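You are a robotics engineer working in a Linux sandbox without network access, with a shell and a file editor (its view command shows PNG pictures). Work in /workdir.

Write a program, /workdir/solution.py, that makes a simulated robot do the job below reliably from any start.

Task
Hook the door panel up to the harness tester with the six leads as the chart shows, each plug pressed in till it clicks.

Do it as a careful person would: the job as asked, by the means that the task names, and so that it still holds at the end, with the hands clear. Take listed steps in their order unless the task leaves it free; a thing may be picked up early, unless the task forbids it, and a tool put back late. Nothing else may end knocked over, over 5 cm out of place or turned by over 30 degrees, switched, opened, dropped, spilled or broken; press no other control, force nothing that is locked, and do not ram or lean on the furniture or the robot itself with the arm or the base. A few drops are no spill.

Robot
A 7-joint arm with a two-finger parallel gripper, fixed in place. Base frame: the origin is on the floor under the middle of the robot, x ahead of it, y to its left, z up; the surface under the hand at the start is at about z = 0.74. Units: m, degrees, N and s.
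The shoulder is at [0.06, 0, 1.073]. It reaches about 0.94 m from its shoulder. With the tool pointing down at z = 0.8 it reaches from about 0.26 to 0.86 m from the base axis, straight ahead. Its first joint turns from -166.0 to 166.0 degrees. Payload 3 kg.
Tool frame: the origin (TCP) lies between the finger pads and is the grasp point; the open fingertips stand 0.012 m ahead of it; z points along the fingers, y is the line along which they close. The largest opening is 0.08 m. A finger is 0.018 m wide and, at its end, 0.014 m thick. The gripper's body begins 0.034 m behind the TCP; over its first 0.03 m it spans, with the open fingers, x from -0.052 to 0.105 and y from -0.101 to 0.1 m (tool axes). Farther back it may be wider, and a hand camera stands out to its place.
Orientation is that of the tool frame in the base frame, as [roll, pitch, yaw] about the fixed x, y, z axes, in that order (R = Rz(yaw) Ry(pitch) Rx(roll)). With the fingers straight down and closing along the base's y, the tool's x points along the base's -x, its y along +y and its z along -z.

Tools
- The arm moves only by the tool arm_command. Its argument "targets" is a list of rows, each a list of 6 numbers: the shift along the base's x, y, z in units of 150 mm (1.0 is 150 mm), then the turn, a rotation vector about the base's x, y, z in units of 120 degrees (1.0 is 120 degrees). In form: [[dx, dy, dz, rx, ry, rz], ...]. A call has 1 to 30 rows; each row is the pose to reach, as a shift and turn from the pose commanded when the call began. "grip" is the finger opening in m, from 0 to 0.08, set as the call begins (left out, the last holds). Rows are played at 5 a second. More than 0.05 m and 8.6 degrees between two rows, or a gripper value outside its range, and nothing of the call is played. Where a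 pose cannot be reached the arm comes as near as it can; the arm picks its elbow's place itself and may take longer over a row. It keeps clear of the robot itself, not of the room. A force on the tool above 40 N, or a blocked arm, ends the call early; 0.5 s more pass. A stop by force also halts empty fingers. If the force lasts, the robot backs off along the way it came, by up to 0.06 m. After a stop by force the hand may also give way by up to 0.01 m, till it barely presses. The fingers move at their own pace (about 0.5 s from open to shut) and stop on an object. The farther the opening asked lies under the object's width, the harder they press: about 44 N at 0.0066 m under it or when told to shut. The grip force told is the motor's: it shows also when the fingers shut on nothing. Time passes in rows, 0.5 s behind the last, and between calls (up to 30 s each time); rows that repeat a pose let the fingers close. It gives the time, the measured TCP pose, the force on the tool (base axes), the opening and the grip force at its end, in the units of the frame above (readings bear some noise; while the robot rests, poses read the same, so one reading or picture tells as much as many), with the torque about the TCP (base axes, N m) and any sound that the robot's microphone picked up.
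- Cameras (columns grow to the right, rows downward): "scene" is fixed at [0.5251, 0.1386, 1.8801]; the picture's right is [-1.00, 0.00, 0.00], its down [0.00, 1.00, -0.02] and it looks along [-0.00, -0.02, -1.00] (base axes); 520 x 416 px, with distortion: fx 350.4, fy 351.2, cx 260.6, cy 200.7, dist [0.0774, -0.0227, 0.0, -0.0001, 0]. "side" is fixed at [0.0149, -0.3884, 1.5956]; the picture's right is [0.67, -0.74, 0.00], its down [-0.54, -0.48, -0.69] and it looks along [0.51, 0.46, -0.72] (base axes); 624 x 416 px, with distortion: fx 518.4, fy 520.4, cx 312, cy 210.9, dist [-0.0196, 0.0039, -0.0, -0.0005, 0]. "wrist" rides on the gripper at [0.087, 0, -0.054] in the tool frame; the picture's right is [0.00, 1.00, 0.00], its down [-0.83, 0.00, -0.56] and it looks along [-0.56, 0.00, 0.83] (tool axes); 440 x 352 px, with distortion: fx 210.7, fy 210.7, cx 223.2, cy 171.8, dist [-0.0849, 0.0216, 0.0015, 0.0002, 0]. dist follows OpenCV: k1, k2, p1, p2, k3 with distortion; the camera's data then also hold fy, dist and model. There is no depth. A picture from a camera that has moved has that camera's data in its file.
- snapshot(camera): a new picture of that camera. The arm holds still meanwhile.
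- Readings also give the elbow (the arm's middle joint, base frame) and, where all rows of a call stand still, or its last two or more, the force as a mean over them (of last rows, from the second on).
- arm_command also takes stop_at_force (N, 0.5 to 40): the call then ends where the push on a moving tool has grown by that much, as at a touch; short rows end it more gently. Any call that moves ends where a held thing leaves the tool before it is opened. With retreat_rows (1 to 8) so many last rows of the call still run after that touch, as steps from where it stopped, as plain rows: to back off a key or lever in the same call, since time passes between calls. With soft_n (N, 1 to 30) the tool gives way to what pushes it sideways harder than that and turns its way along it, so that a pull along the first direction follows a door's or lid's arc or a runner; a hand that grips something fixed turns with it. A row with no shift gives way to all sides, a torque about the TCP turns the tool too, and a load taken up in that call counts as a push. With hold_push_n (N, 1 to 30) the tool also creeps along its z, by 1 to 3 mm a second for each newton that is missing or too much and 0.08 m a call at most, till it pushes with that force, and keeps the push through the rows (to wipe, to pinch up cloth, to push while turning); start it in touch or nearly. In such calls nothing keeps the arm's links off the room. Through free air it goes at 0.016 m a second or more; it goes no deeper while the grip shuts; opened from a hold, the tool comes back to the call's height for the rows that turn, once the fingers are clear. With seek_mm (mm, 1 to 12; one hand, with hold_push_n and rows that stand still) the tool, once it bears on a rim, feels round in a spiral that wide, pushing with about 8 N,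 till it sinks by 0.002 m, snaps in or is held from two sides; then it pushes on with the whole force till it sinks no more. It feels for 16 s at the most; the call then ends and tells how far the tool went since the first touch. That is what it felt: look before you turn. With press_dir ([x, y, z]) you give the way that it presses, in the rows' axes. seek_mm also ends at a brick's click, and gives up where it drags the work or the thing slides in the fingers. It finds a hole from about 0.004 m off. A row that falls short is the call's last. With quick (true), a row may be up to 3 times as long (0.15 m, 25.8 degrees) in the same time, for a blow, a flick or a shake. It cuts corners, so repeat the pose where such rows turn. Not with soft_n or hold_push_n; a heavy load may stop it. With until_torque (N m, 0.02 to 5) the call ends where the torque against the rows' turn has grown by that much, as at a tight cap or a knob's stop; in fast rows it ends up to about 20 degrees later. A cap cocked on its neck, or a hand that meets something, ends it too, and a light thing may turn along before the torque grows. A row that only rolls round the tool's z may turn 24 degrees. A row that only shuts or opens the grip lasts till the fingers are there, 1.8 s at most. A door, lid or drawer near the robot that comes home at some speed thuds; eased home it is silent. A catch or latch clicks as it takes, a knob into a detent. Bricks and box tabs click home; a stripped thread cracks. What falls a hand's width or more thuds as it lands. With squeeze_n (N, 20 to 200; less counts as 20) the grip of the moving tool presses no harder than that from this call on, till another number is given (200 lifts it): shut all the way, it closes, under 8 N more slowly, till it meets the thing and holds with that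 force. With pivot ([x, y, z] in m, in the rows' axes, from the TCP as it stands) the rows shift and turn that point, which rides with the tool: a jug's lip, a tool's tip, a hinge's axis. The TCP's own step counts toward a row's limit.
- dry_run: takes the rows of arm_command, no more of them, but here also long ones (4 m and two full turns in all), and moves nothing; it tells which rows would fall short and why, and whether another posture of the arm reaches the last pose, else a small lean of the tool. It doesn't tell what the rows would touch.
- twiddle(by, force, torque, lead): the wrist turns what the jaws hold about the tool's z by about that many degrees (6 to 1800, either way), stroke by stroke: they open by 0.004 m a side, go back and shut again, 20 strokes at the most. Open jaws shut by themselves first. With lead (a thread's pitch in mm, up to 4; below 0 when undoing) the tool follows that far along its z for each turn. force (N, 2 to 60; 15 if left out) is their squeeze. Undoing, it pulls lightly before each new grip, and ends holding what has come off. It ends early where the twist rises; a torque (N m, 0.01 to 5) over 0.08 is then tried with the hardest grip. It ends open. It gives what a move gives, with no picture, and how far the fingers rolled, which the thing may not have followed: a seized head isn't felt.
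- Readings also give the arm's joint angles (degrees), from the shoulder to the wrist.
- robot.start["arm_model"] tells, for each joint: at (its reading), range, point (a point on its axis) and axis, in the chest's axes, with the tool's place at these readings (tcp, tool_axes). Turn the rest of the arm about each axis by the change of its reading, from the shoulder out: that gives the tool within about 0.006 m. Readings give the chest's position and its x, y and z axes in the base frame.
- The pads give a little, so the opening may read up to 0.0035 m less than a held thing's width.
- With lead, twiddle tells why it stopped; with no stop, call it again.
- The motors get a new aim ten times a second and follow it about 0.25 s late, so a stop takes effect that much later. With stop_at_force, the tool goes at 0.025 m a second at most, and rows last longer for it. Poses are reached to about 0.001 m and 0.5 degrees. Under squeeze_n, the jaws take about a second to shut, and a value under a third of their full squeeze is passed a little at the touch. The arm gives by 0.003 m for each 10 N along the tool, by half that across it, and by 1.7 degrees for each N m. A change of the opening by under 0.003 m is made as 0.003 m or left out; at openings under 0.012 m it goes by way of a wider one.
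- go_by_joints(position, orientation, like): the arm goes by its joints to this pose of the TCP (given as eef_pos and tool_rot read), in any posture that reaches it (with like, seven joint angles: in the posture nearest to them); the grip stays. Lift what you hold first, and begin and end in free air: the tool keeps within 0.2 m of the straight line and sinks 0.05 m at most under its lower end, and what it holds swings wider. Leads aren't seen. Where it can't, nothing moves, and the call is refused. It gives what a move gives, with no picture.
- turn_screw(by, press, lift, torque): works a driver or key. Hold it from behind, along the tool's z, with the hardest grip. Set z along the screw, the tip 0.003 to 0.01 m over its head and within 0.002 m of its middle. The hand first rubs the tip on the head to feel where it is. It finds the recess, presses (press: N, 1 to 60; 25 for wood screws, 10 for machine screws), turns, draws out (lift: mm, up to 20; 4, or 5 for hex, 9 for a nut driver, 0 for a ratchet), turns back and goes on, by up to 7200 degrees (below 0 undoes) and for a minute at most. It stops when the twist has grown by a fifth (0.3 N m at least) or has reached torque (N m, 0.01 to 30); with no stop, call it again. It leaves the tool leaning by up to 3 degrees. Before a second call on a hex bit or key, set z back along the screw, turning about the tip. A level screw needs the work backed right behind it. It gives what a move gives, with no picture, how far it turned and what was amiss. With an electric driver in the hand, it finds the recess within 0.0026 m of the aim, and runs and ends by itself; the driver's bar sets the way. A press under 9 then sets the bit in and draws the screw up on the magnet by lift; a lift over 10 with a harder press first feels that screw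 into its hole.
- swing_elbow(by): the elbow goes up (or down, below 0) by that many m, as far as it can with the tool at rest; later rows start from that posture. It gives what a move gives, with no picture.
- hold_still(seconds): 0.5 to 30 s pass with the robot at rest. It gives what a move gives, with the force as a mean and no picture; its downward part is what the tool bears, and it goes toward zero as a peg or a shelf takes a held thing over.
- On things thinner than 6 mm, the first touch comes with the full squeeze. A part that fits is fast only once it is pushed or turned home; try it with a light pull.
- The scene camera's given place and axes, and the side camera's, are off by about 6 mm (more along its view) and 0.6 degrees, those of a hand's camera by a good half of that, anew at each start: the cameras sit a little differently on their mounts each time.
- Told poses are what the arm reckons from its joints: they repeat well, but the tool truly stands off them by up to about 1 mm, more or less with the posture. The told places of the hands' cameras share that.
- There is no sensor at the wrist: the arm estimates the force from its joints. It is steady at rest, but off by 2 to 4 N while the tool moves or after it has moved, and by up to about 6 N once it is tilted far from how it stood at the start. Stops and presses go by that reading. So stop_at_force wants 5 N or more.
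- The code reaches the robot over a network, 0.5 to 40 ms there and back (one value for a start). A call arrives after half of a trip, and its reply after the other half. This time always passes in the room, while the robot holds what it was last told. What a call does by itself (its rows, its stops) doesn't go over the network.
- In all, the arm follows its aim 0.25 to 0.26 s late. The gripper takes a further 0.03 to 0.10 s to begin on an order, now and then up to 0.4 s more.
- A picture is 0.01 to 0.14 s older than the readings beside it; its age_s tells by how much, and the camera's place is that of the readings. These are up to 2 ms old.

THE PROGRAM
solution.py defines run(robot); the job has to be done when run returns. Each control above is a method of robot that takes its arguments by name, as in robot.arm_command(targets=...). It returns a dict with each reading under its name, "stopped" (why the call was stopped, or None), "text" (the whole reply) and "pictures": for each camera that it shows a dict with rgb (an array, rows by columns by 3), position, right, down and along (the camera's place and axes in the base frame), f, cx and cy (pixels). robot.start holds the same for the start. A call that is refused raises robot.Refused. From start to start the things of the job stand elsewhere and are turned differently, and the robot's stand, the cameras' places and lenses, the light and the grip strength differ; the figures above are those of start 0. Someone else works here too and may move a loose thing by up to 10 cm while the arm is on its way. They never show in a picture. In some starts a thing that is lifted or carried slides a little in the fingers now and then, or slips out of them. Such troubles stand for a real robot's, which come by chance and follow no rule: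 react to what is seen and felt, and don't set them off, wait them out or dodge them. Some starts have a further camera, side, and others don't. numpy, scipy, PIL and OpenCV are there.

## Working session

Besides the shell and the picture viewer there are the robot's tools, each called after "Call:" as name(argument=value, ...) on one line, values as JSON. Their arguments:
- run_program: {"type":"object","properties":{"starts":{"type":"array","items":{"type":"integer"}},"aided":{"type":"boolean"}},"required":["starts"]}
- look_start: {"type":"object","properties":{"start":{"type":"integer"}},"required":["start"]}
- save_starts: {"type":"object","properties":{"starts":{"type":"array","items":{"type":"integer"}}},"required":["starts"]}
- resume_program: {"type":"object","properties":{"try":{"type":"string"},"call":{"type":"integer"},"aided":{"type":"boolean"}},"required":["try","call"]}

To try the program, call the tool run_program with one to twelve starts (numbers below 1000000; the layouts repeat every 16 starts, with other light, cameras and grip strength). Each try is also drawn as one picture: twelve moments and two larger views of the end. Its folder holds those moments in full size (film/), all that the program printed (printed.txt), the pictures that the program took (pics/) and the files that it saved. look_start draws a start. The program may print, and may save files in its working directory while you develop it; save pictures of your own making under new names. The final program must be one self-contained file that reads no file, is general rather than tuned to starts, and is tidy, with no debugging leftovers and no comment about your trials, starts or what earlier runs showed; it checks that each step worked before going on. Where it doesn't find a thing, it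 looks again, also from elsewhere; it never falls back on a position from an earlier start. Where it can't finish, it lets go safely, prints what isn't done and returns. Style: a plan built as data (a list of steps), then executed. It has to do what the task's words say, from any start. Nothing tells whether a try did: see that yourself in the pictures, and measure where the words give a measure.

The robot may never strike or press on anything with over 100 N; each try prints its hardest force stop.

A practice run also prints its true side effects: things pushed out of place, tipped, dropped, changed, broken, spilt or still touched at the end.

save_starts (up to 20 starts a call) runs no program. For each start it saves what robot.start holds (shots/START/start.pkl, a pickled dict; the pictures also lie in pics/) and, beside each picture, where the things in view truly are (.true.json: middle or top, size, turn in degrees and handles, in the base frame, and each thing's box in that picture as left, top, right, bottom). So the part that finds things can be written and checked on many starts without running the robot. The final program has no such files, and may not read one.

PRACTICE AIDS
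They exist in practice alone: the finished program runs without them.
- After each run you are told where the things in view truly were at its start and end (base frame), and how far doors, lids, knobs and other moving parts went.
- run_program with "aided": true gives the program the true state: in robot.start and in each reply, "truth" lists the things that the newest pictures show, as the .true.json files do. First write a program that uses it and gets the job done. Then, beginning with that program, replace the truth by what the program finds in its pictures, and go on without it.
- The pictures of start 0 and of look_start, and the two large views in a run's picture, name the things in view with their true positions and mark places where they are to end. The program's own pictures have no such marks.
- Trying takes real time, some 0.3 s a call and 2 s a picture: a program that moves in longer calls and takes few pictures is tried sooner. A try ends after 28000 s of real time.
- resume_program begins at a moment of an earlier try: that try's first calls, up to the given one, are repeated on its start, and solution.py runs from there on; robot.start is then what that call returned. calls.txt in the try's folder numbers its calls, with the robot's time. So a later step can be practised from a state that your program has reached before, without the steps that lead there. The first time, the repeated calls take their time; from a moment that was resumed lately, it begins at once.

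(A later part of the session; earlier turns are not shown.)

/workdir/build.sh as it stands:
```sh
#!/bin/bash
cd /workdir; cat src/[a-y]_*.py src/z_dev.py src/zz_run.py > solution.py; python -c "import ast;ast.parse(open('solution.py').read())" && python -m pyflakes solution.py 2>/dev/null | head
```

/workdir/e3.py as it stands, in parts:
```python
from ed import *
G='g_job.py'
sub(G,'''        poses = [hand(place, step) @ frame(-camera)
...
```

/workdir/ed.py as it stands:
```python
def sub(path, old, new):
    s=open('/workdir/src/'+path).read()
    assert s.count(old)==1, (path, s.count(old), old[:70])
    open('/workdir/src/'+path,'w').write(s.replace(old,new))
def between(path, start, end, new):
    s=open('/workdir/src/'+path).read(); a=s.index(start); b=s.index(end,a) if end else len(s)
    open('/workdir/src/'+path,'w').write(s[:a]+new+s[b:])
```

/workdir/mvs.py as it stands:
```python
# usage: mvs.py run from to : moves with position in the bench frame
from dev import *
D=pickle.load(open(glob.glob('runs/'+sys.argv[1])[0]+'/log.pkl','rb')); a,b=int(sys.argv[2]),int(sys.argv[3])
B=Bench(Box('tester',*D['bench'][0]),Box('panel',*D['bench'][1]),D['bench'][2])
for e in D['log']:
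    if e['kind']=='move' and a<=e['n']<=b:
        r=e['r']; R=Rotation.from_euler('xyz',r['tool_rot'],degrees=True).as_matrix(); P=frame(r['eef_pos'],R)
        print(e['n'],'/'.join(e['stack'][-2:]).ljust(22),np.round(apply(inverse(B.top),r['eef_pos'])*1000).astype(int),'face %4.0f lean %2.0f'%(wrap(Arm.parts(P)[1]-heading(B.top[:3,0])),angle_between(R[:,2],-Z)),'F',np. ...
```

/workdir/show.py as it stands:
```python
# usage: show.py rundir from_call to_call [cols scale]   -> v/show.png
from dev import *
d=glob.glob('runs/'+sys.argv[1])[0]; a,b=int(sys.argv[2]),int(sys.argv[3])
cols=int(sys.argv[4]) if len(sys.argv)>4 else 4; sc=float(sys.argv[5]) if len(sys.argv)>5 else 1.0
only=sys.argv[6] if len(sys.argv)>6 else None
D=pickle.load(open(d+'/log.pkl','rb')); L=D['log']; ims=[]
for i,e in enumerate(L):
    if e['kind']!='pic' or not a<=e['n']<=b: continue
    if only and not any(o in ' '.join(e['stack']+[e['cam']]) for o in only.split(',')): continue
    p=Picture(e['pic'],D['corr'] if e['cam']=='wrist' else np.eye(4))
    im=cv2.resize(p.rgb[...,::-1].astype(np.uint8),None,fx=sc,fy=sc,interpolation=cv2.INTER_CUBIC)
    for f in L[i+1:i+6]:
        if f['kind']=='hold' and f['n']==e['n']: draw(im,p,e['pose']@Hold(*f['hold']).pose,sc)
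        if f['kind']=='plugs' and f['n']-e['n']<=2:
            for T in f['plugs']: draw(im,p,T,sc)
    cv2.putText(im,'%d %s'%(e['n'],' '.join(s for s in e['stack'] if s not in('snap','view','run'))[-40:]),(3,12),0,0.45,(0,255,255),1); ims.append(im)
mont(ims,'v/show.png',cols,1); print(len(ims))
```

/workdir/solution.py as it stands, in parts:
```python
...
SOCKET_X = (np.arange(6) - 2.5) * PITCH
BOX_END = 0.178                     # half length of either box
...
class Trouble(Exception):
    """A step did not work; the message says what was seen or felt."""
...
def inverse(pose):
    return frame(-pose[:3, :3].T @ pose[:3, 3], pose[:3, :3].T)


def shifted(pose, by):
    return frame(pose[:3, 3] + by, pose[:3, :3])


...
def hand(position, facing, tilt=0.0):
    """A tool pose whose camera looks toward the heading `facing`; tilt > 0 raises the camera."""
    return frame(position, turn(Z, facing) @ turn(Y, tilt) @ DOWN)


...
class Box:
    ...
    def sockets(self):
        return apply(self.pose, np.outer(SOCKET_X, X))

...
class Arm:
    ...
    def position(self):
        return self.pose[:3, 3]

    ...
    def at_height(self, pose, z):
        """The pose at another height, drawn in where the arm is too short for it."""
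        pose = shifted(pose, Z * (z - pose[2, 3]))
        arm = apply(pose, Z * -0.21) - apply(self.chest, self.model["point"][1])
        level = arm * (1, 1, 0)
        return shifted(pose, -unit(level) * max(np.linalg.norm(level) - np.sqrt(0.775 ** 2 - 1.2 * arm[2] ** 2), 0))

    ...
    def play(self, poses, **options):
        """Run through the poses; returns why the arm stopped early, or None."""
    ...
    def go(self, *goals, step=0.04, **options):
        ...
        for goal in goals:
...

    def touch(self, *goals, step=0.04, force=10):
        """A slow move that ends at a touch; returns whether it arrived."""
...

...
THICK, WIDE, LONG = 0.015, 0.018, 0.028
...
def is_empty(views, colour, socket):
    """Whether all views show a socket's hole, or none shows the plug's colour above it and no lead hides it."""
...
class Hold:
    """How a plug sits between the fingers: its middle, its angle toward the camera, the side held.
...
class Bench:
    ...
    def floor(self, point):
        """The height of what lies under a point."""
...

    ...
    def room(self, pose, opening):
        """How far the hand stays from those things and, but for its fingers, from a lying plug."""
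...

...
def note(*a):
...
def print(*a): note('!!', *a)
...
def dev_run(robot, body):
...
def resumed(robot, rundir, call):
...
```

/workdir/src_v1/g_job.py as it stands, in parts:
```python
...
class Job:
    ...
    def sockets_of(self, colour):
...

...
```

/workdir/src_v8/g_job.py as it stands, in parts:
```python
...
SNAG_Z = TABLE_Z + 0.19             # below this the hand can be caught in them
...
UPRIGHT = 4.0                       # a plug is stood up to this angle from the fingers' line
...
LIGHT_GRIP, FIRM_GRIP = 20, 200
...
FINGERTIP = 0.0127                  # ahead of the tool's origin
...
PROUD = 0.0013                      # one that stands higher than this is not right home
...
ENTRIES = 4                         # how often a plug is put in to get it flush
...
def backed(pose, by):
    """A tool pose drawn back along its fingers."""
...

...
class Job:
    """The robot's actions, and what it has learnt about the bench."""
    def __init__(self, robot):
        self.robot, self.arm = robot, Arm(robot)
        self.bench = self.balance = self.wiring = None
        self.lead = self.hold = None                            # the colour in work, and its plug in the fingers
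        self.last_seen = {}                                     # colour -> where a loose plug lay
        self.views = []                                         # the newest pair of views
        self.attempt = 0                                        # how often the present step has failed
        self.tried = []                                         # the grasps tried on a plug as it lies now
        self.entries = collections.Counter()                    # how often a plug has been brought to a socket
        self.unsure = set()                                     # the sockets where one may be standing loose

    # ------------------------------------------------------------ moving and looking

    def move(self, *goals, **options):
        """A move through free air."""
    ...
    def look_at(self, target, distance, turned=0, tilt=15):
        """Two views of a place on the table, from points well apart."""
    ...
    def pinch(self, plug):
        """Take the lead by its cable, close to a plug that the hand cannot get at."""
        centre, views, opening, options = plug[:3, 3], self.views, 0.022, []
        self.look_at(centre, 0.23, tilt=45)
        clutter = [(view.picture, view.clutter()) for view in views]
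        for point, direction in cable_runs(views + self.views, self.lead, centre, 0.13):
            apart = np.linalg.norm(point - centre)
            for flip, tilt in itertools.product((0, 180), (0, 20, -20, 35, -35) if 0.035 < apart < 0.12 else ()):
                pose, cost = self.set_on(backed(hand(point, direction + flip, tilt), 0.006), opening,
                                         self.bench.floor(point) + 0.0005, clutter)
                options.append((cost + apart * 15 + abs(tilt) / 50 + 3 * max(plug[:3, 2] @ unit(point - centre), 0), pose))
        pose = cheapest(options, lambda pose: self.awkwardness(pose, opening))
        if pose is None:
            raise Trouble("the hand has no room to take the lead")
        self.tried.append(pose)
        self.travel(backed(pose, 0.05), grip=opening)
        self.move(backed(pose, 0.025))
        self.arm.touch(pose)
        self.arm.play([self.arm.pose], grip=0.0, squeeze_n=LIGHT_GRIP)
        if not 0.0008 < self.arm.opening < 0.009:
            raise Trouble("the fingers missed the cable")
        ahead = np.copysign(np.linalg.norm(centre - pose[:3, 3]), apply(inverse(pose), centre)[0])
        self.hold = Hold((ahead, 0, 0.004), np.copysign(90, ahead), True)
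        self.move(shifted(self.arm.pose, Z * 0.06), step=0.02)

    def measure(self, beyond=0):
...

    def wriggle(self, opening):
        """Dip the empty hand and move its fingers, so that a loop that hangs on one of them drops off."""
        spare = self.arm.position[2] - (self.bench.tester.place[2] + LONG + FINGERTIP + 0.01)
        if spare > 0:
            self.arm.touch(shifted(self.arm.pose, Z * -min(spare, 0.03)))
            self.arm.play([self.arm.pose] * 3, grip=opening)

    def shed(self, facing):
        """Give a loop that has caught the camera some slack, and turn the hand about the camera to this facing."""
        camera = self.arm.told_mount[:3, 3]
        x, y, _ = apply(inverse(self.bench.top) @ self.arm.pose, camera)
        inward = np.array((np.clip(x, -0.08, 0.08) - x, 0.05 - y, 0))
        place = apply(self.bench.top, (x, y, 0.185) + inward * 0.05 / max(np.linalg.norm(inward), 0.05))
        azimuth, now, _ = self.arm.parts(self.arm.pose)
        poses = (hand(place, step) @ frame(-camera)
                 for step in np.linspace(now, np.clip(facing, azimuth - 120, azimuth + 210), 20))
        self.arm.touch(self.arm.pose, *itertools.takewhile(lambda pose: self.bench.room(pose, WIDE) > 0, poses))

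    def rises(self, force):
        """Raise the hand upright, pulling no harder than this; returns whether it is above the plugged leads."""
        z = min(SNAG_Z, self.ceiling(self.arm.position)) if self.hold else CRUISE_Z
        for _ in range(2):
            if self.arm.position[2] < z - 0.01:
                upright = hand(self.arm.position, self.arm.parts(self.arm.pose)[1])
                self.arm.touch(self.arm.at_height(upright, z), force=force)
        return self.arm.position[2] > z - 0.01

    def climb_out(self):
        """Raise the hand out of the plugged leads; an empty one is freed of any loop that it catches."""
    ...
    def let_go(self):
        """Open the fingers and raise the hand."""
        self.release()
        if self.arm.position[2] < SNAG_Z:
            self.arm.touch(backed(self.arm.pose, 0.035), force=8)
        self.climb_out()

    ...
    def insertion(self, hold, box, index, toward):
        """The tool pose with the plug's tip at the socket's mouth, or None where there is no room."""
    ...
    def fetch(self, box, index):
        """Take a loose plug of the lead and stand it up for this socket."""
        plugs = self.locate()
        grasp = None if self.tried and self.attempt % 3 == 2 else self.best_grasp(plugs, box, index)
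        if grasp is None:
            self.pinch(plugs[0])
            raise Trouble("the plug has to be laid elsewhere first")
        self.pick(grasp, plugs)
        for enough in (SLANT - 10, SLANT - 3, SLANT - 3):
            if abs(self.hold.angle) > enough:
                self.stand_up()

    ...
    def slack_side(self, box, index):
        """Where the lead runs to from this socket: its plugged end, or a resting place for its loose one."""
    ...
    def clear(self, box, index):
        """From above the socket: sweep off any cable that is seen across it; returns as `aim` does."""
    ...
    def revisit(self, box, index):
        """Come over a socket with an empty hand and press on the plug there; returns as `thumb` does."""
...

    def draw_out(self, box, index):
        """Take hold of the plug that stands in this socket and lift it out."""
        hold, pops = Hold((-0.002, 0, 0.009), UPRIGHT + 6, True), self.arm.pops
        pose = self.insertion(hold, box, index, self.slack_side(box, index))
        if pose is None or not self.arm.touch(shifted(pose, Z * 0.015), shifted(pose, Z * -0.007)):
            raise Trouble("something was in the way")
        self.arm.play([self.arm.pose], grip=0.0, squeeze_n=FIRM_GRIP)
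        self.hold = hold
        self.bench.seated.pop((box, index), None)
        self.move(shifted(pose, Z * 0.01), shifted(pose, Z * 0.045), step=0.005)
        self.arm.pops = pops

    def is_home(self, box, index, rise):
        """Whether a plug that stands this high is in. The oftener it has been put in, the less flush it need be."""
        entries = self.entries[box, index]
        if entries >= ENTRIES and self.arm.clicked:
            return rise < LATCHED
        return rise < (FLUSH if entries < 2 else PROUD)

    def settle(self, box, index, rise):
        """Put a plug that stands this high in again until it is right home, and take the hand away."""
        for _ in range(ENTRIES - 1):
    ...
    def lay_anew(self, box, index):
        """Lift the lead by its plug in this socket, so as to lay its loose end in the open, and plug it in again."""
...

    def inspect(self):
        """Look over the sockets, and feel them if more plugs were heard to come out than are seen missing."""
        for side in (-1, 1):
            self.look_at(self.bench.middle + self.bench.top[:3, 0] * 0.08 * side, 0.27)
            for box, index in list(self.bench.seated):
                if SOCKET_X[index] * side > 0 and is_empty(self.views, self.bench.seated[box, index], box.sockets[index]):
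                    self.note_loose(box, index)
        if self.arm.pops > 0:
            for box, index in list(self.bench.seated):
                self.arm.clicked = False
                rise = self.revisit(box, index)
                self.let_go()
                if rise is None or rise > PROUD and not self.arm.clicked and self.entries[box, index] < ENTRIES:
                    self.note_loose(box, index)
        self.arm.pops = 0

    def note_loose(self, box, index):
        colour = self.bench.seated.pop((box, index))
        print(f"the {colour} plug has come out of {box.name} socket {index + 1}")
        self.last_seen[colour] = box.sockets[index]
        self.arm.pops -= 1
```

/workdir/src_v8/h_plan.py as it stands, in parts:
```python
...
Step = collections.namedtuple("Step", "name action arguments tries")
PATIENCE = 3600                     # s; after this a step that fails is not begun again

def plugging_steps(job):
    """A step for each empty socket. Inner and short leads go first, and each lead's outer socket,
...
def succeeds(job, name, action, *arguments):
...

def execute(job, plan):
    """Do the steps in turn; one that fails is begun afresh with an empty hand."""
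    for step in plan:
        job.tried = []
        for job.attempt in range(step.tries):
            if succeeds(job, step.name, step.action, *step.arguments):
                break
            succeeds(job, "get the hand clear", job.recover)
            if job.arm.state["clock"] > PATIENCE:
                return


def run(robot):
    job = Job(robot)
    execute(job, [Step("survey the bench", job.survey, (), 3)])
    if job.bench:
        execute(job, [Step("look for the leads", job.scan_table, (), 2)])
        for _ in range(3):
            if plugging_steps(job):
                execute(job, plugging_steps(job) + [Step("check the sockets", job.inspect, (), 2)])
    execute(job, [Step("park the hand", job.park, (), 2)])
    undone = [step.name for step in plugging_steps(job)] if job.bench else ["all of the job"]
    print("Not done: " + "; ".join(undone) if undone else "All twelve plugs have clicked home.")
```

View /workdir/v/a.png

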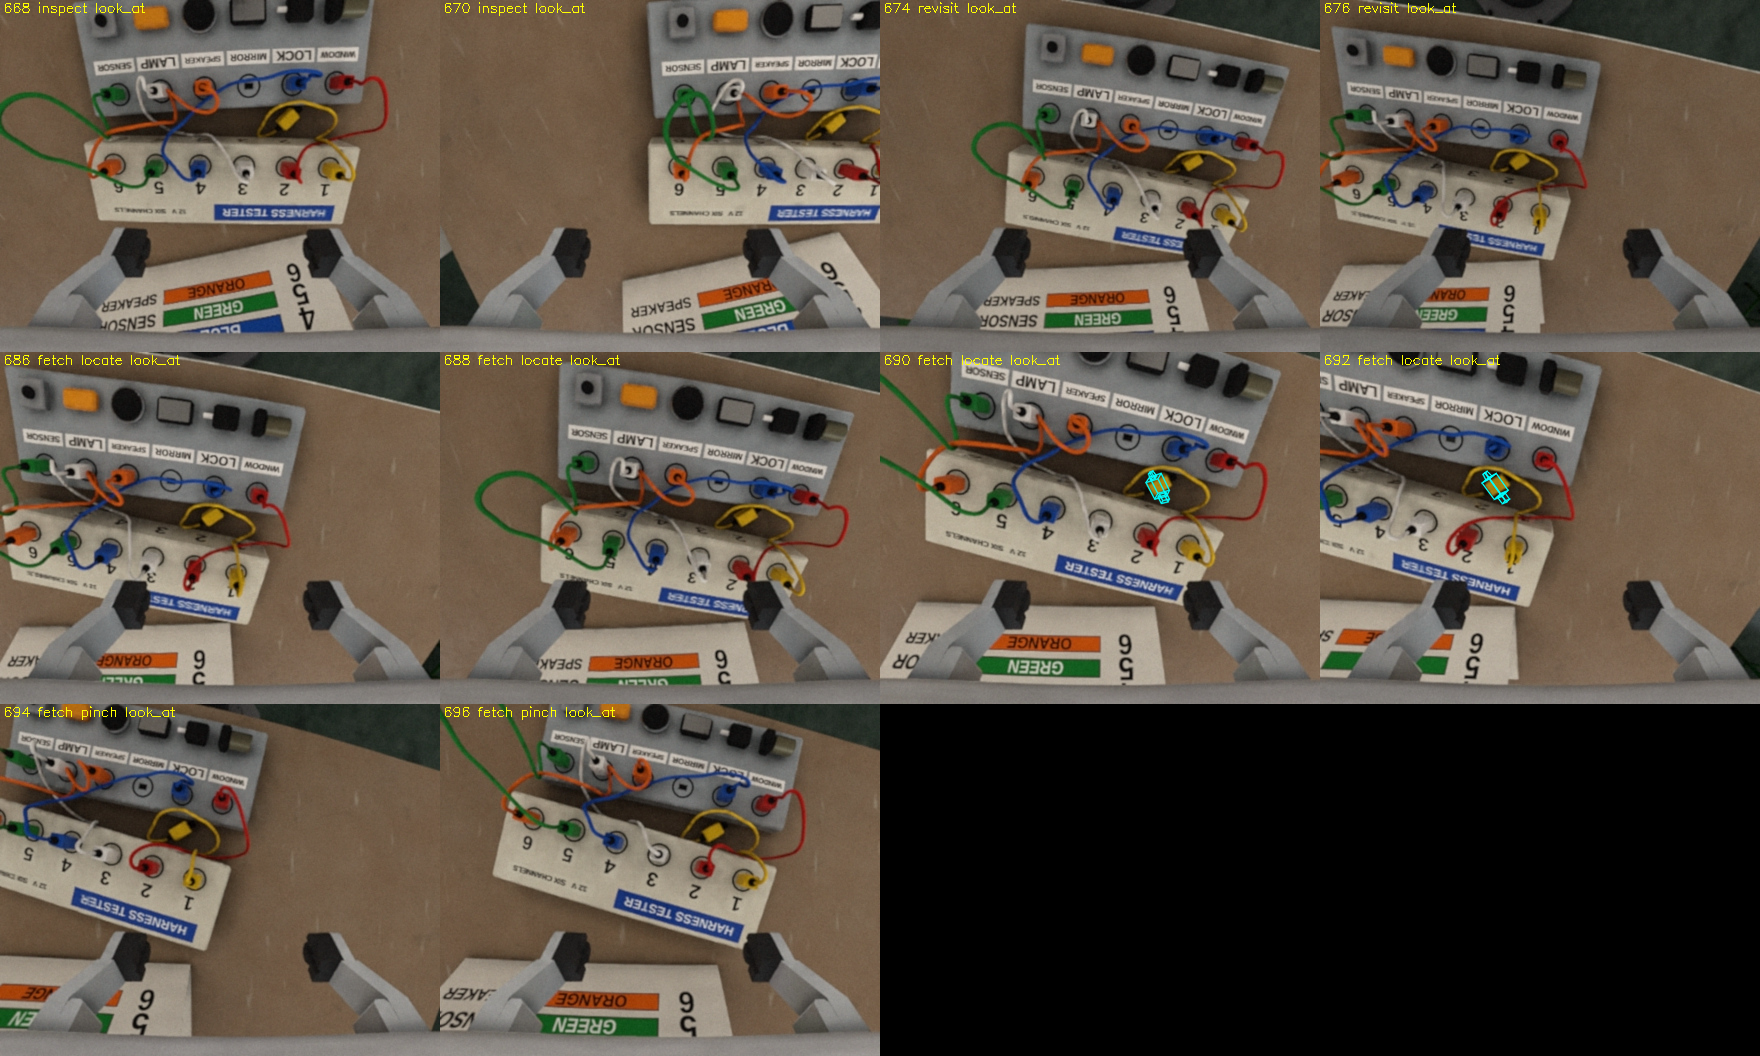

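```bash
cd /workdir && python show.py 055_start71 665 696 4 1
```

```text
9
```

View /workdir/v/show.png

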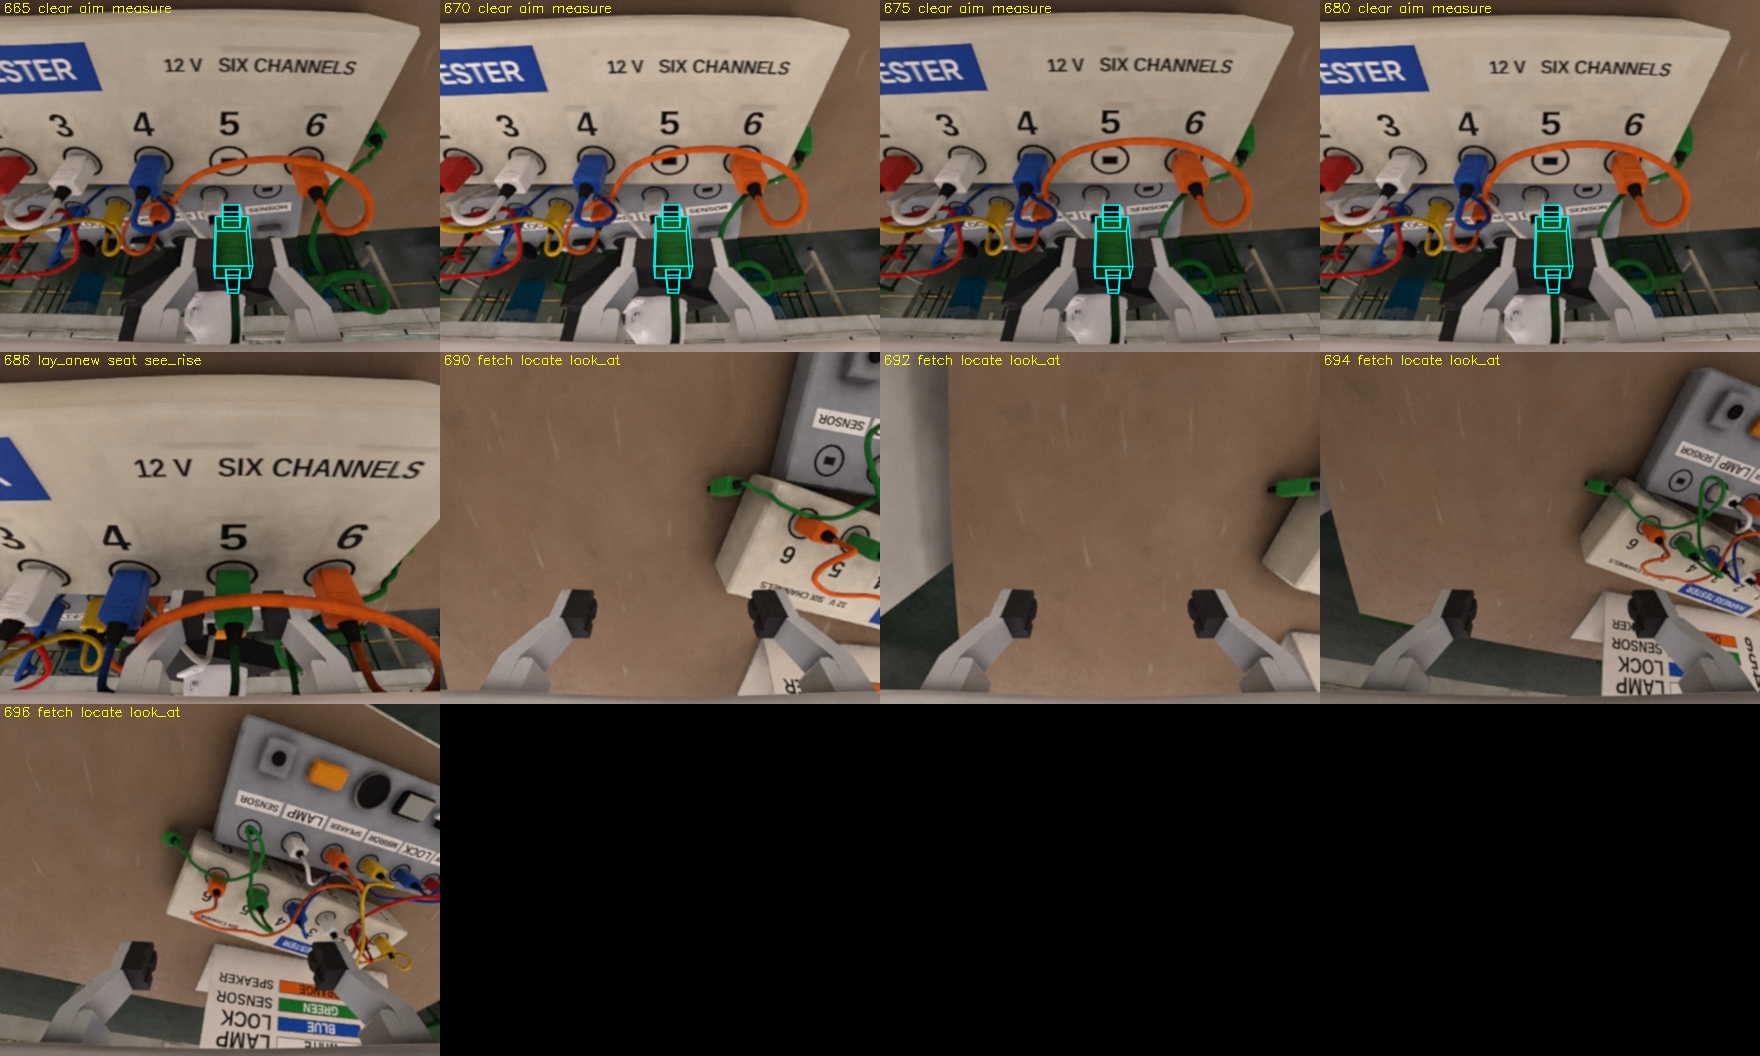

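```bash
cd /workdir && python - <<'EOF'
from ed import *
sub('g_job.py','''        self.unsure = set()                                     # the sockets where one may be standing loose
''','''        self.unsure = set()                                     # the sockets where one may be standing loose
        self.tugged = set()                                     # and those where its lead has been pulled at
''')
# pinch: guarded lift
sub('g_job.py','''        self.hold = Hold((ahead, 0, 0.004), np.copysign(90, ahead), True)
        self.move(shifted(self.arm.pose, Z * 0.06), step=0.02)
''','''        self.hold = Hold((ahead, 0, 0.004), np.copysign(90, ahead), True)
        self.pull(shifted(self.arm.pose, Z * 0.06))
''')
between('g_job.py','    def wriggle(self, opening):','    def shed(self, facing):','''    def pull(self, goal, force=8, step=0.04):
        """A move that ends where the hand is held back, which may have loosened the lead in work."""
        if not self.arm.touch(goal, step=step, force=force) and self.bench:
            self.tugged.update(self.bench.sockets_of(self.lead))

    def wriggle(self, opening):
        """Dip the empty hand and move its fingers, so that a loop that hangs on one of them drops off."""
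        spare = self.arm.position[2] - (self.bench.floor(self.arm.position) + LONG + FINGERTIP + 0.004)
        self.arm.touch(shifted(self.arm.pose, Z * -np.clip(spare, 0, 0.03)))
        for width in np.arange(opening, 0.025, -0.005):
            if self.bench.room(self.arm.pose, width) > 0.002:
                self.arm.play([self.arm.pose] * 3, grip=width)
                return

''')
sub('g_job.py','''                self.arm.touch(self.arm.at_height(upright, z), force=force)
''','''                self.pull(self.arm.at_height(upright, z), force)
''')
sub('g_job.py','''            self.arm.touch(backed(self.arm.pose, 0.035), force=8)
''','''            self.pull(backed(self.arm.pose, 0.035), step=0.0025)
''')
sub('g_job.py','''        if grasp is None:
            self.pinch(plugs[0])
            raise''','''        if grasp is None:
            ends = [end for end in self.bench.sockets_of(self.lead) if self.entries[end] < ENTRIES]
            if ends and abs((inverse(self.bench.top) @ plugs[0])[0, 3]) < BOX_END:
                self.lay_anew(*ends[0])
            else:
                self.pinch(plugs[0])
            raise''')
between('g_job.py','    def draw_out(self, box, index):','    def is_home(','''    def draw_out(self, box, index):
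        """Take hold of the plug that stands in this socket and lift it out, unless its box comes along."""
        hold, pops = Hold((-0.002, 0, 0.009), UPRIGHT + 6, True), self.arm.pops
        pose = self.insertion(hold, box, index, self.slack_side(box, index))
        if pose is None or not self.arm.touch(shifted(pose, Z * 0.015), shifted(pose, Z * -0.007)):
            raise Trouble("something was in the way")
        self.arm.play([self.arm.pose], grip=0.0, squeeze_n=FIRM_GRIP)
        self.arm.go(shifted(pose, Z * 0.012), step=0.005)
        if self.arm.state["contact_force"][2] < -14 and self.arm.pops == pops:
            self.arm.go(shifted(pose, Z * -0.007), step=0.002)
            self.entries[box, index] = ENTRIES
            self.tugged.add((box, index))
            raise Trouble("the plug sits too tight to be drawn out")
        self.hold = hold
        self.bench.seated.pop((box, index), None)
        try:
            self.move(shifted(pose, Z * 0.045), step=0.005)
        finally:
            self.arm.pops = pops

''')
between('g_job.py','    def inspect(self):',None,'''    def inspect(self):
        """Look over the sockets, and feel those that were pulled at; all of them, if more plugs were heard
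        to come out than are seen missing."""
        for side in (-1, 1):
            self.look_at(self.bench.middle + self.bench.top[:3, 0] * 0.08 * side, 0.27)
            for box, index in list(self.bench.seated):
                if SOCKET_X[index] * side > 0 and is_empty(self.views, self.bench.seated[box, index], box.sockets[index]):
                    self.note_loose(box, index)
        if self.arm.pops:
            self.tugged, self.arm.pops = set(self.bench.seated), 0
        for box, index in [end for end in self.bench.seated if end in self.tugged]:
            self.arm.clicked = False
            rise = self.revisit(box, index)
            self.tugged.discard((box, index))
            if rise is None or rise > PROUD and not self.arm.clicked and self.entries[box, index] < ENTRIES:
                self.note_loose(box, index)
            self.let_go()
        self.tugged.clear()

    def note_loose(self, box, index):
        colour = self.bench.seated.pop((box, index))
        print(f"the {colour} plug has come out of {box.name} socket {index + 1}")
        if self.bench.sockets_of(colour) or colour not in self.last_seen:
            self.last_seen[colour] = box.sockets[index]
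        self.arm.pops = max(self.arm.pops - 1, 0)
''')
between('h_plan.py','def execute(job, plan):',None,'''def execute(job, plan):
    """Do the steps in turn; one that fails is begun afresh with an empty hand.
    The rest of the plan is dropped where a plug may have come loose."""
    for step in plan:
        job.tried = []
        for job.attempt in range(step.tries):
            if succeeds(job, step.name, step.action, *step.arguments):
                break
            succeeds(job, "get the hand clear", job.recover)
            if job.arm.pops or job.arm.state["clock"] > PATIENCE:
                return
        if job.arm.pops or job.tugged:
            return


def run(robot):
    job = Job(robot)
    execute(job, [Step("survey the bench", job.survey, (), 3)])
    if job.bench:
        execute(job, [Step("look for the leads", job.scan_table, (), 2)])
        for _ in range(ROUNDS):
            if (plugging_steps(job) or job.arm.pops or job.tugged) and job.arm.state["clock"] < PATIENCE:
                execute(job, plugging_steps(job))
                execute(job, [Step("check the sockets", job.inspect, (), 2)])
    execute(job, [Step("park the hand", job.park, (), 2)])
    undone = [step.name for step in plugging_steps(job)] if job.bench else ["all of the job"]
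    print("Not done: " + "; ".join(undone) if undone else "All twelve plugs have clicked home.")
''')
sub('h_plan.py','''PATIENCE = 3600 ''','''ROUNDS = 14                         # how often the plan is made anew
PATIENCE = 3600 ''')
EOF
cat > src/zz_run.py <<'EOF'
def go_on(job):
    for _ in range(ROUNDS):
        if (plugging_steps(job) or job.arm.pops or job.tugged) and job.arm.state["clock"] < PATIENCE:
            execute(job, plugging_steps(job))
            note('-- inspect', job.robot.n, job.arm.pops, [(b.name, i + 1) for b, i in job.tugged])
            execute(job, [Step("check the sockets", job.inspect, (), 2)])
    execute(job, [Step("park the hand", job.park, (), 2)])
def probe(robot):
    job = resumed(robot, '060_start77', 565); b = job.bench
    job.lead = 'yellow'; b.seated[b.panel, 2] = 'yellow'; job.unsure |= set(b.seated)
    for e in b.seated: job.entries[e] = 1
    job.tugged.update(b.sockets_of('yellow'))
    job.climb_out()
    execute(job, [Step("check the sockets", job.inspect, (), 2)])
    go_on(job)
def run(robot): dev_run(robot, probe)
EOF
./build.sh; python -m pyflakes solution.py 2>/dev/null | head
```

```text
(no output)
```

Call:
resume_program(try="060_start77", call=565)

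```text
start 77: the program ran to its end; ended at 1511 s after 161 calls; force stops 2, the hardest at 42 N; side effects: none; picture: runs/062_start77/film.png
truly, at the start (base frame, m): red lead middle [0.028, 0.609, 0.743]; red plug middle [0.12, 0.546, 0.747], turned -80.0 degrees; red plug middle [0.136, 0.582, 0.747], turned 15.0 degrees; green lead middle [0.169, 0.741, 0.743]; green plug middle [0.172, 0.629, 0.747], turned 87.0 degrees; green plug middle [0.211, 0.637, 0.747], turned 82.0 degrees; white lead middle [0.15, 0.754, 0.745]; white plug middle [0.257, 0.713, 0.748], turned -10.0 degrees; white plug middle [0.262, 0.76, 0.748], turned -11.0 degrees; yellow lead middle [0.558, 0.084, 0.743]; yellow plug middle [0.47, 0.155, 0.747], turned -29.0 degrees; yellow plug middle [0.5, 0.181, 0.747], turned -87.0 degrees; orange lead middle [0.607, 0.19, 0.743]; orange plug middle [0.527, 0.269, 0.747], turned -35.0 degrees; orange plug middle [0.56, 0.292, 0.747], turned -93.0 degrees; blue lead middle [0.747, 0.253, 0.743]
truly, at the end (base frame, m): red lead middle [0.297, 0.56, 0.812]; red plug middle [0.252, 0.529, 0.783], turned 44.0 degrees; red plug middle [0.371, 0.555, 0.809], turned -141.0 degrees; green lead middle [0.493, 0.362, 0.859]; green plug middle [0.453, 0.334, 0.783], turned -134.0 degrees; green plug middle [0.483, 0.43, 0.809], turned 42.0 degrees; white lead middle [0.423, 0.429, 0.796]; white plug middle [0.413, 0.373, 0.783], turned 48.0 degrees; white plug middle [0.409, 0.513, 0.809], turned -138.0 degrees; yellow lead middle [0.337, 0.504, 0.804]; yellow plug middle [0.331, 0.451, 0.784], turned -134.0 degrees; yellow plug middle [0.334, 0.597, 0.809], turned -136.0 degrees; orange lead middle [0.426, 0.393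, 0.816]; orange plug middle [0.52, 0.388, 0.809], turned -139.0 degrees; orange plug middle [0.372, 0.412, 0.783], turned 46.0 degrees; blue lead middle [0.373, 0.453, 0.815]
```

```bash
cd /workdir && cat runs/062_start77/notes.txt | cut -c1-160; python mvs.py 062_start77 566 640 | cut -c1-140
```

```text
   call 566 rises/pull/touch F [0, 4, -8] stopped in row 1: the force on the tool changed by as much as was aske  []
   call 567 rises/pull/touch F [-1, 3, -8] stopped in row 1: the force on the tool changed by as much as was aske  []
  wriggle@569
   call 586 thumb/feel_rise/touch F [0, 0, -1] stopped in row 18: the force on the tool changed by as much as was ask  []
  felt@586 -0.2
   call 587 inspect/revisit/thumb F [-6, -9, 27]   []
   call 588 revisit/thumb/ease F [-3, -4, 13]   []
   call 590 thumb/feel_rise/touch F [-1, 0, -1] stopped in row 5: the force on the tool changed by as much as was aske  []
  felt@590 -0.4
   call 603 thumb/feel_rise/touch F [0, 0, 0] stopped in row 13: the force on the tool changed by as much as was ask  []
  felt@603 2.6
   call 604 inspect/revisit/thumb F [-2, -7, 29]   []
   call 607 thumb/feel_rise/touch F [0, -1, 0] stopped in row 5: the force on the tool changed by as much as was aske  []
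  felt@607 0.2
   call 610 let_go/pull/touch F [-2, 3, -8] stopped in row 5: the force on the tool changed by as much as was aske  []
   call 611 rises/pull/touch F [0, 4, -9] stopped in row 1: the force on the tool changed by as much as was aske  []
   call 612 rises/pull/touch F [0, 3, -7] stopped in row 1: the force on the tool changed by as much as was aske  []
  wriggle@614
== orange tester 6 call 615 t 1290 q [81, 1, -22, 128, 1, 51, 12]
  grasp@619 plug [0.243, 0.017, 0.007] r 0.60 head 171 pitch 0 xup 1.00 | ang 60 w1 lean 30 open 27 of 2 err []
   call 623 pick/come_round/touch F [-1, -2, -1] stopped in row 1: the force on the tool changed by as much as was aske  []
  hold@629 [0.9, -0.2, 11.0] 57 w1 ov160 guess [1.0, 10.0] 60 match 0.36 KEPT 
  hold@635 [-8.0, -0.5, 12.6] 10 w1 ov82 guess [-7.0, 15.0] 4 match 0.35 used 
  hold@640 [-8.0, -0.0, 12.5] 10 w1 ov83 guess [-8.0, 13.0] 10 match 0.35 used 
   call 643 go_on/seat/enter F [-1, -1, -2] stopped in row 5: it sank and bears again, or is held from two sides;  snap [1.2, 1.4, -8.7]
  looks@645 True match 0.35 rise -0.3 true []
== orange panel 4 call 647 t 1359 q [46, 17, -6, 107, 2, 56, -184]
  grasp@652 plug [0.386, 0.071, 0.007] r 0.70 head 12 pitch 0 xup 1.00 | ang 80 w1 lean 10 open 27 of 1 err []
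  hold@660 [4.3, 0.7, 7.6] 77 w1 ov205 guess [4.0, 8.0] 80 match 0.37 KEPT 
  hold@667 [-6.4, -0.3, 11.6] 11 w1 ov109 guess [-5.0, 16.0] 4 match 0.37 used 
  hold@670 [-4.8, -0.3, 12.2] 16 w1 ov119 guess [-6.0, 12.0] 11 match 0.36 used 
   call 673 go_on/seat/enter F [-1, -1, 1] stopped in row 5: it sank and bears again, or is held from two sides;   [1.9, 1.2, -9.5]
   call 677 thumb/feel_rise/touch F [0, -1, -2] stopped in row 10: the force on the tool changed by as much as was ask  []
  felt@677 4.8
   call 678 go_on/seat/thumb F [-6, -6, 28]   []
   call 679 seat/thumb/ease F [-2, -1, 9]   []
   call 681 thumb/feel_rise/touch F [0, 0, -1] stopped in row 3: the force on the tool changed by as much as was aske  []
  felt@681 3.9
   call 682 go_on/seat/thumb F [-6, -7, 28]   []
   call 683 go_on/seat/thumb F [-7, -7, 31]   []
   call 684 seat/thumb/ease F [-2, -1, 9]   []
   call 686 thumb/feel_rise/touch F [0, 0, 0] stopped in row 4: the force on the tool changed by as much as was aske  []
  felt@686 2.5
   call 687 go_on/seat/thumb F [-7, -8, 29]   []
   call 688 go_on/seat/thumb F [-1, -2, 3] stopped in row 6: the force on the tool passed its limit at 42 N (the   []
   call 690 thumb/feel_rise/touch F [-1, 0, -1] stopped in row 8: the force on the tool changed by as much as was aske  []
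  felt@690 2.2
   call 691 go_on/seat/thumb F [-7, -8, 28]   []
   call 692 go_on/seat/thumb F [0, -3, 4] stopped in row 5: the force on the tool passed its limit at 42 N (the   []
   call 694 thumb/feel_rise/touch F [-1, 1, -2] stopped in row 5: the force on the tool changed by as much as was aske  []
  felt@694 2.2
  drawn out@700
  hold@702 [-4.1, -0.7, 12.8] 13 w1 ov123 guess [-2.0, 9.0] 10 match 0.36 used 
  cable@702 19
  swept@706 35
  hold@707 [-3.6, -0.6, 12.7] 14 w1 ov130 guess [-4.0, 13.0] 13 match 0.34 used 
   call 711 settle/seat/enter F [1, -2, 1] stopped in row 5: it sank and bears again, or is held from two sides;  snap [-0.1, -0.1, -7.5]
  looks@713 True match 0.33 rise -0.1 true []
-- inspect 715 0 []
   call 725 go_on/park/untwist F [-1, 1, -2]   []
END seated 12 t 1511 cpu 10
566 pull/touch             [-29  -1  85] face   92 lean  0 F [ 0  4 -8] op 26.5 t 1197 stopped in row 1: the force on the tool  
567 pull/touch             [-29  -1  88] face   92 lean  0 F [-1  3 -8] op 26.5 t 1198 stopped in row 1: the force on the tool  
568 wriggle/touch          [-28  -1  80] face   92 lean  0 F [-1  1 -2] op 26.9 t 1199  
569 climb_out/wriggle      [-28  -1  80] face   92 lean  0 F [-1  0 -2] op 74.8 t 1200  
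570 pull/touch             [-28  -1 260] face   92 lean  0 F [-2  0 -3] op 74.8 t 1208  
571 look_at/travel         [ -6  99 241] face  103 lean 15 F [-1  0 -2] op 79.8 t 1210  
573 look_at/travel         [-164   61  241] face  103 lean 15 F [ 0  0 -3] op 79.8 t 1212  
575 look_at/travel         [  4  84 241] face   89 lean 15 F [-2  0 -4] op 79.8 t 1214  
577 look_at/travel         [165  79 241] face   88 lean 15 F [-1 -1 -2] op 79.8 t 1217  
579 look_at/travel         [-56 155 283] face  107 lean 15 F [-2  0 -3] op 79.8 t 1220  
581 look_at/travel         [-227  102  283] face  107 lean 15 F [ 0  0 -3] op 79.8 t 1222  
583 revisit/travel         [-133  101  120] face  -92 lean  0 F [ 1  0 -2] op 29.4 t 1230  
584 revisit/thumb          [-132  101  114] face  -92 lean  0 F [ 1  0 -2] op 29.4 t 1230  
585 revisit/thumb          [-132  101  114] face  -92 lean  0 F [ 0  0 -2] op 9.0 t 1231  
586 feel_rise/touch        [-132  101  100] face  -92 lean  0 F [ 0  0 -1] op 9.0 t 1236 stopped in row 18: the force on the tool 
587 revisit/thumb          [-132  102  100] face  -92 lean  0 F [-6 -9 27] op 9.2 t 1238  
588 thumb/ease             [-132  101  100] face  -92 lean  0 F [-3 -4 13] op 9.2 t 1238  
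589 revisit/thumb          [-132  101  100] face  -92 lean  0 F [-2 -1  6] op 9.2 t 1239  
590 feel_rise/touch        [-132  101  100] face  -92 lean  0 F [-1  0 -1] op 9.0 t 1241 stopped in row 5: the force on the tool  
591 revisit/thumb          [-132  101  104] face  -92 lean  0 F [-1  0 -3] op 9.0 t 1242  
592 thumb/release          [-132  101  104] face  -92 lean  0 F [-1  0 -3] op 27.1 t 1243  
593 pull/touch             [-131  101  139] face  -92 lean  0 F [-1  1 -4] op 27.1 t 1246  
594 pull/touch             [-131  101  260] face  -92 lean  0 F [ 0 -1 -3] op 27.1 t 1251  
595 look_at/travel         [-123   17  260] face  107 lean 14 F [-1  1 -3] op 79.8 t 1257  
596 look_at/travel         [-123   12  258] face  100 lean 15 F [ 0  1 -2] op 79.8 t 1258  
598 look_at/travel         [ 56  43 257] face  100 lean 15 F [-2  0 -3] op 79.8 t 1261  
600 revisit/travel         [-28  -1  95] face   92 lean  0 F [ 0 -1  0] op 29.8 t 1264  
601 revisit/thumb          [-28  -1  89] face   92 lean  0 F [ 0 -2  0] op 29.8 t 1265  
602 revisit/thumb          [-29  -1  87] face   92 lean  0 F [ 0  1 -1] op 9.9 t 1267  
603 feel_rise/touch        [-28  -1  77] face   92 lean  0 F [0 0 0] op 9.7 t 1270 stopped in row 13: the force on the tool 
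604 revisit/thumb          [-27   1  74] face   92 lean  0 F [-2 -7 29] op 10.1 t 1272  
605 thumb/ease             [-27   1  74] face   92 lean  0 F [ 2 -2  8] op 10.1 t 1273  
606 revisit/thumb          [-28   0  75] face   92 lean  0 F [1 0 1] op 9.9 t 1274  
607 feel_rise/touch        [-28   0  75] face   92 lean  0 F [ 0 -1  0] op 9.9 t 1275 stopped in row 5: the force on the tool  
608 revisit/thumb          [-29  -1  78] face   92 lean  0 F [ 1  1 -5] op 9.7 t 1276  
609 thumb/release          [-30  -1  78] face   92 lean  0 F [-2  3 -5] op 26.5 t 1277  
610 pull/touch             [-30  -1  80] face   92 lean  0 F [-2  3 -8] op 26.5 t 1278 stopped in row 5: the force on the tool  
611 pull/touch             [-30  -1  82] face   92 lean  0 F [ 0  4 -9] op 26.2 t 1280 stopped in row 1: the force on the tool  
612 pull/touch             [-30  -1  84] face   92 lean  0 F [ 0  3 -7] op 26.5 t 1281 stopped in row 1: the force on the tool  
613 wriggle/touch          [-29  -1  81] face   92 lean  0 F [ 0  1 -2] op 26.7 t 1281  
614 climb_out/wriggle      [-28  -1  81] face   92 lean  0 F [ 0  0 -2] op 69.7 t 1283  
615 pull/touch             [-28  -1 260] face   92 lean  0 F [ 0  1 -3] op 69.7 t 1290  
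616 look_at/travel         [242 112 164] face   33 lean 15 F [ 0  0 -4] op 79.8 t 1294  
618 look_at/travel         [317  -3 165] face   33 lean 15 F [ 0  0 -2] op 79.8 t 1296  
620 pick/travel            [273  11  59] face   -9 lean 30 F [-2  0 -4] op 27.1 t 1300  
622 pick/come_round        [261  13  38] face   -9 lean 30 F [-1 -2 -3] op 27.1 t 1301  
623 come_round/touch       [255  13  29] face   -9 lean 30 F [-1 -2 -1] op 27.1 t 1302 stopped in row 1: the force on the tool  
624 pick/come_round        [290   7  37] face   -9 lean 30 F [ 0  1 -2] op 27.1 t 1304  
625 come_round/touch       [278   9  16] face   -9 lean 30 F [ 0  0 -2] op 27.1 t 1305  
626 come_round/touch       [249  14  17] face   -9 lean 30 F [ 2 -3 -3] op 27.1 t 1307  
627 fetch/pick             [248  15  17] face   -9 lean 30 F [ 2 -3 -3] op 17.4 t 1308  
628 fetch/pick             [248  14  77] face   -9 lean 30 F [-1  0 -3] op 17.4 t 1310  
630 stand_up/carry         [219 154 105] face   -2 lean 16 F [-2  0 -2] op 17.4 t 1313  
631 stand_up/touch         [211 154  74] face   -2 lean 16 F [ 1 -2  0] op 17.4 t 1315  
632 fetch/stand_up         [189 155  91] face   -2 lean  1 F [ 2 -5 -4] op 17.6 t 1319  
633 fetch/stand_up         [194 155 103] face   -2 lean  0 F [-1  0 -4] op 17.4 t 1320  
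634 pull/touch             [195 155 190] face   -2 lean  0 F [ 0  0 -4] op 17.4 t 1324  
636 bring/lay_tail         [320 127 395] face  159 lean  6 F [-3  1 -3] op 17.6 t 1331  
637 bring/lay_tail         [408 108 394] face  -92 lean 10 F [-1  2 -6] op 17.6 t 1335  
638 bring/lay_tail         [148 102 141] face  -92 lean 10 F [-1  0 -2] op 17.6 t 1341  
639 seat/enter             [148 102 141] face  -92 lean 10 F [-1  0 -2] op 17.2 t 1342  
```

```bash
cd /workdir && python - <<'EOF'
from ed import *
between('g_job.py','    def pull(self, goal','    def wriggle(','''    def pull(self, goal, force=8, step=0.04):
        """A move that ends where the hand is held back, which may loosen the lead; returns whether it arrived."""
        arrived = self.arm.touch(goal, step=step, force=force)
        if not arrived and self.bench:
            self.tugged.update(self.bench.sockets_of(self.lead))
        return arrived

''')
sub('g_job.py','''        if self.arm.position[2] < SNAG_Z:
            self.pull(backed(self.arm.pose, 0.035), step=0.0025)
''','''        if self.bench and self.arm.position[2] < SNAG_Z and not self.pull(backed(self.arm.pose, 0.035), step=0.0025):
            self.wriggle(0.08)
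''')
sub('g_job.py','''                self.note_loose(box, index)
            self.let_go()
''','''                self.note_loose(box, index)
            self.wriggle(0.08)
            self.let_go()
''')
EOF
cat > src/zz_run.py <<'EOF'
def go_on(job):
    for _ in range(ROUNDS):
        if (plugging_steps(job) or job.arm.pops or job.tugged) and job.arm.state["clock"] < PATIENCE:
            execute(job, plugging_steps(job))
            note('-- inspect', job.robot.n, job.arm.pops, [(b.name, i + 1) for b, i in job.tugged])
            execute(job, [Step("check the sockets", job.inspect, (), 2)])
    execute(job, [Step("park the hand", job.park, (), 2)])
def probe(robot):
    job = resumed(robot, '060_start77', 670); b = job.bench
    job.unsure |= set(b.seated)
    for e in b.seated: job.entries[e] = 1
    job.last_seen['yellow'] = b.panel.sockets[2]
    go_on(job)
    note('FEEL ALL'); job.arm.pops = 1
    go_on(job)
def run(robot): dev_run(robot, probe)
EOF
./build.sh
```

```text
(no output)
```

Call:
resume_program(try="060_start77", call=670)

```text
start 77: the program ran to its end; ended at 3653 s after 1108 calls; force stops 15, the hardest at 48 N; side effects: none; picture: runs/063_start77/film.png
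truly, at the start (base frame, m): red lead middle [0.028, 0.609, 0.743]; red plug middle [0.12, 0.546, 0.747], turned -80.0 degrees; red plug middle [0.136, 0.582, 0.747], turned 15.0 degrees; green lead middle [0.169, 0.741, 0.743]; green plug middle [0.172, 0.629, 0.747], turned 87.0 degrees; green plug middle [0.211, 0.637, 0.747], turned 82.0 degrees; white lead middle [0.15, 0.754, 0.745]; white plug middle [0.257, 0.713, 0.748], turned -10.0 degrees; white plug middle [0.262, 0.76, 0.748], turned -11.0 degrees; yellow lead middle [0.558, 0.084, 0.743]; yellow plug middle [0.47, 0.155, 0.747], turned -29.0 degrees; yellow plug middle [0.5, 0.181, 0.747], turned -87.0 degrees; orange lead middle [0.607, 0.19, 0.743]; orange plug middle [0.527, 0.269, 0.747], turned -35.0 degrees; orange plug middle [0.56, 0.292, 0.747], turned -93.0 degrees; blue lead middle [0.747, 0.253, 0.743]
truly, at the end (base frame, m): red lead middle [0.296, 0.549, 0.796]; red plug middle [0.252, 0.529, 0.783], turned 43.0 degrees; red plug middle [0.365, 0.548, 0.809], turned -143.0 degrees; green lead middle [0.432, 0.392, 0.798]; green plug middle [0.45, 0.33, 0.783], turned -135.0 degrees; green plug middle [0.471, 0.417, 0.809], turned 39.0 degrees; white lead middle [0.368, 0.418, 0.815]; white plug middle [0.411, 0.37, 0.783], turned -135.0 degrees; white plug middle [0.4, 0.504, 0.809], turned -140.0 degrees; yellow lead middle [0.314, 0.496, 0.833]; yellow plug middle [0.332, 0.449, 0.783], turned 47.0 degrees; yellow plug middle [0.329, 0.591, 0.809], turned -139.0 degrees; orange lead middle [0.46, 0.394, 0.827]; orange plug middle [0.371, 0.409, 0.783], turned 43.0 degrees; orange plug middle [0.505, 0.374, 0.81], turned 39.0 degrees; blue lead middle [0.397, 0.462, 0.82]
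```

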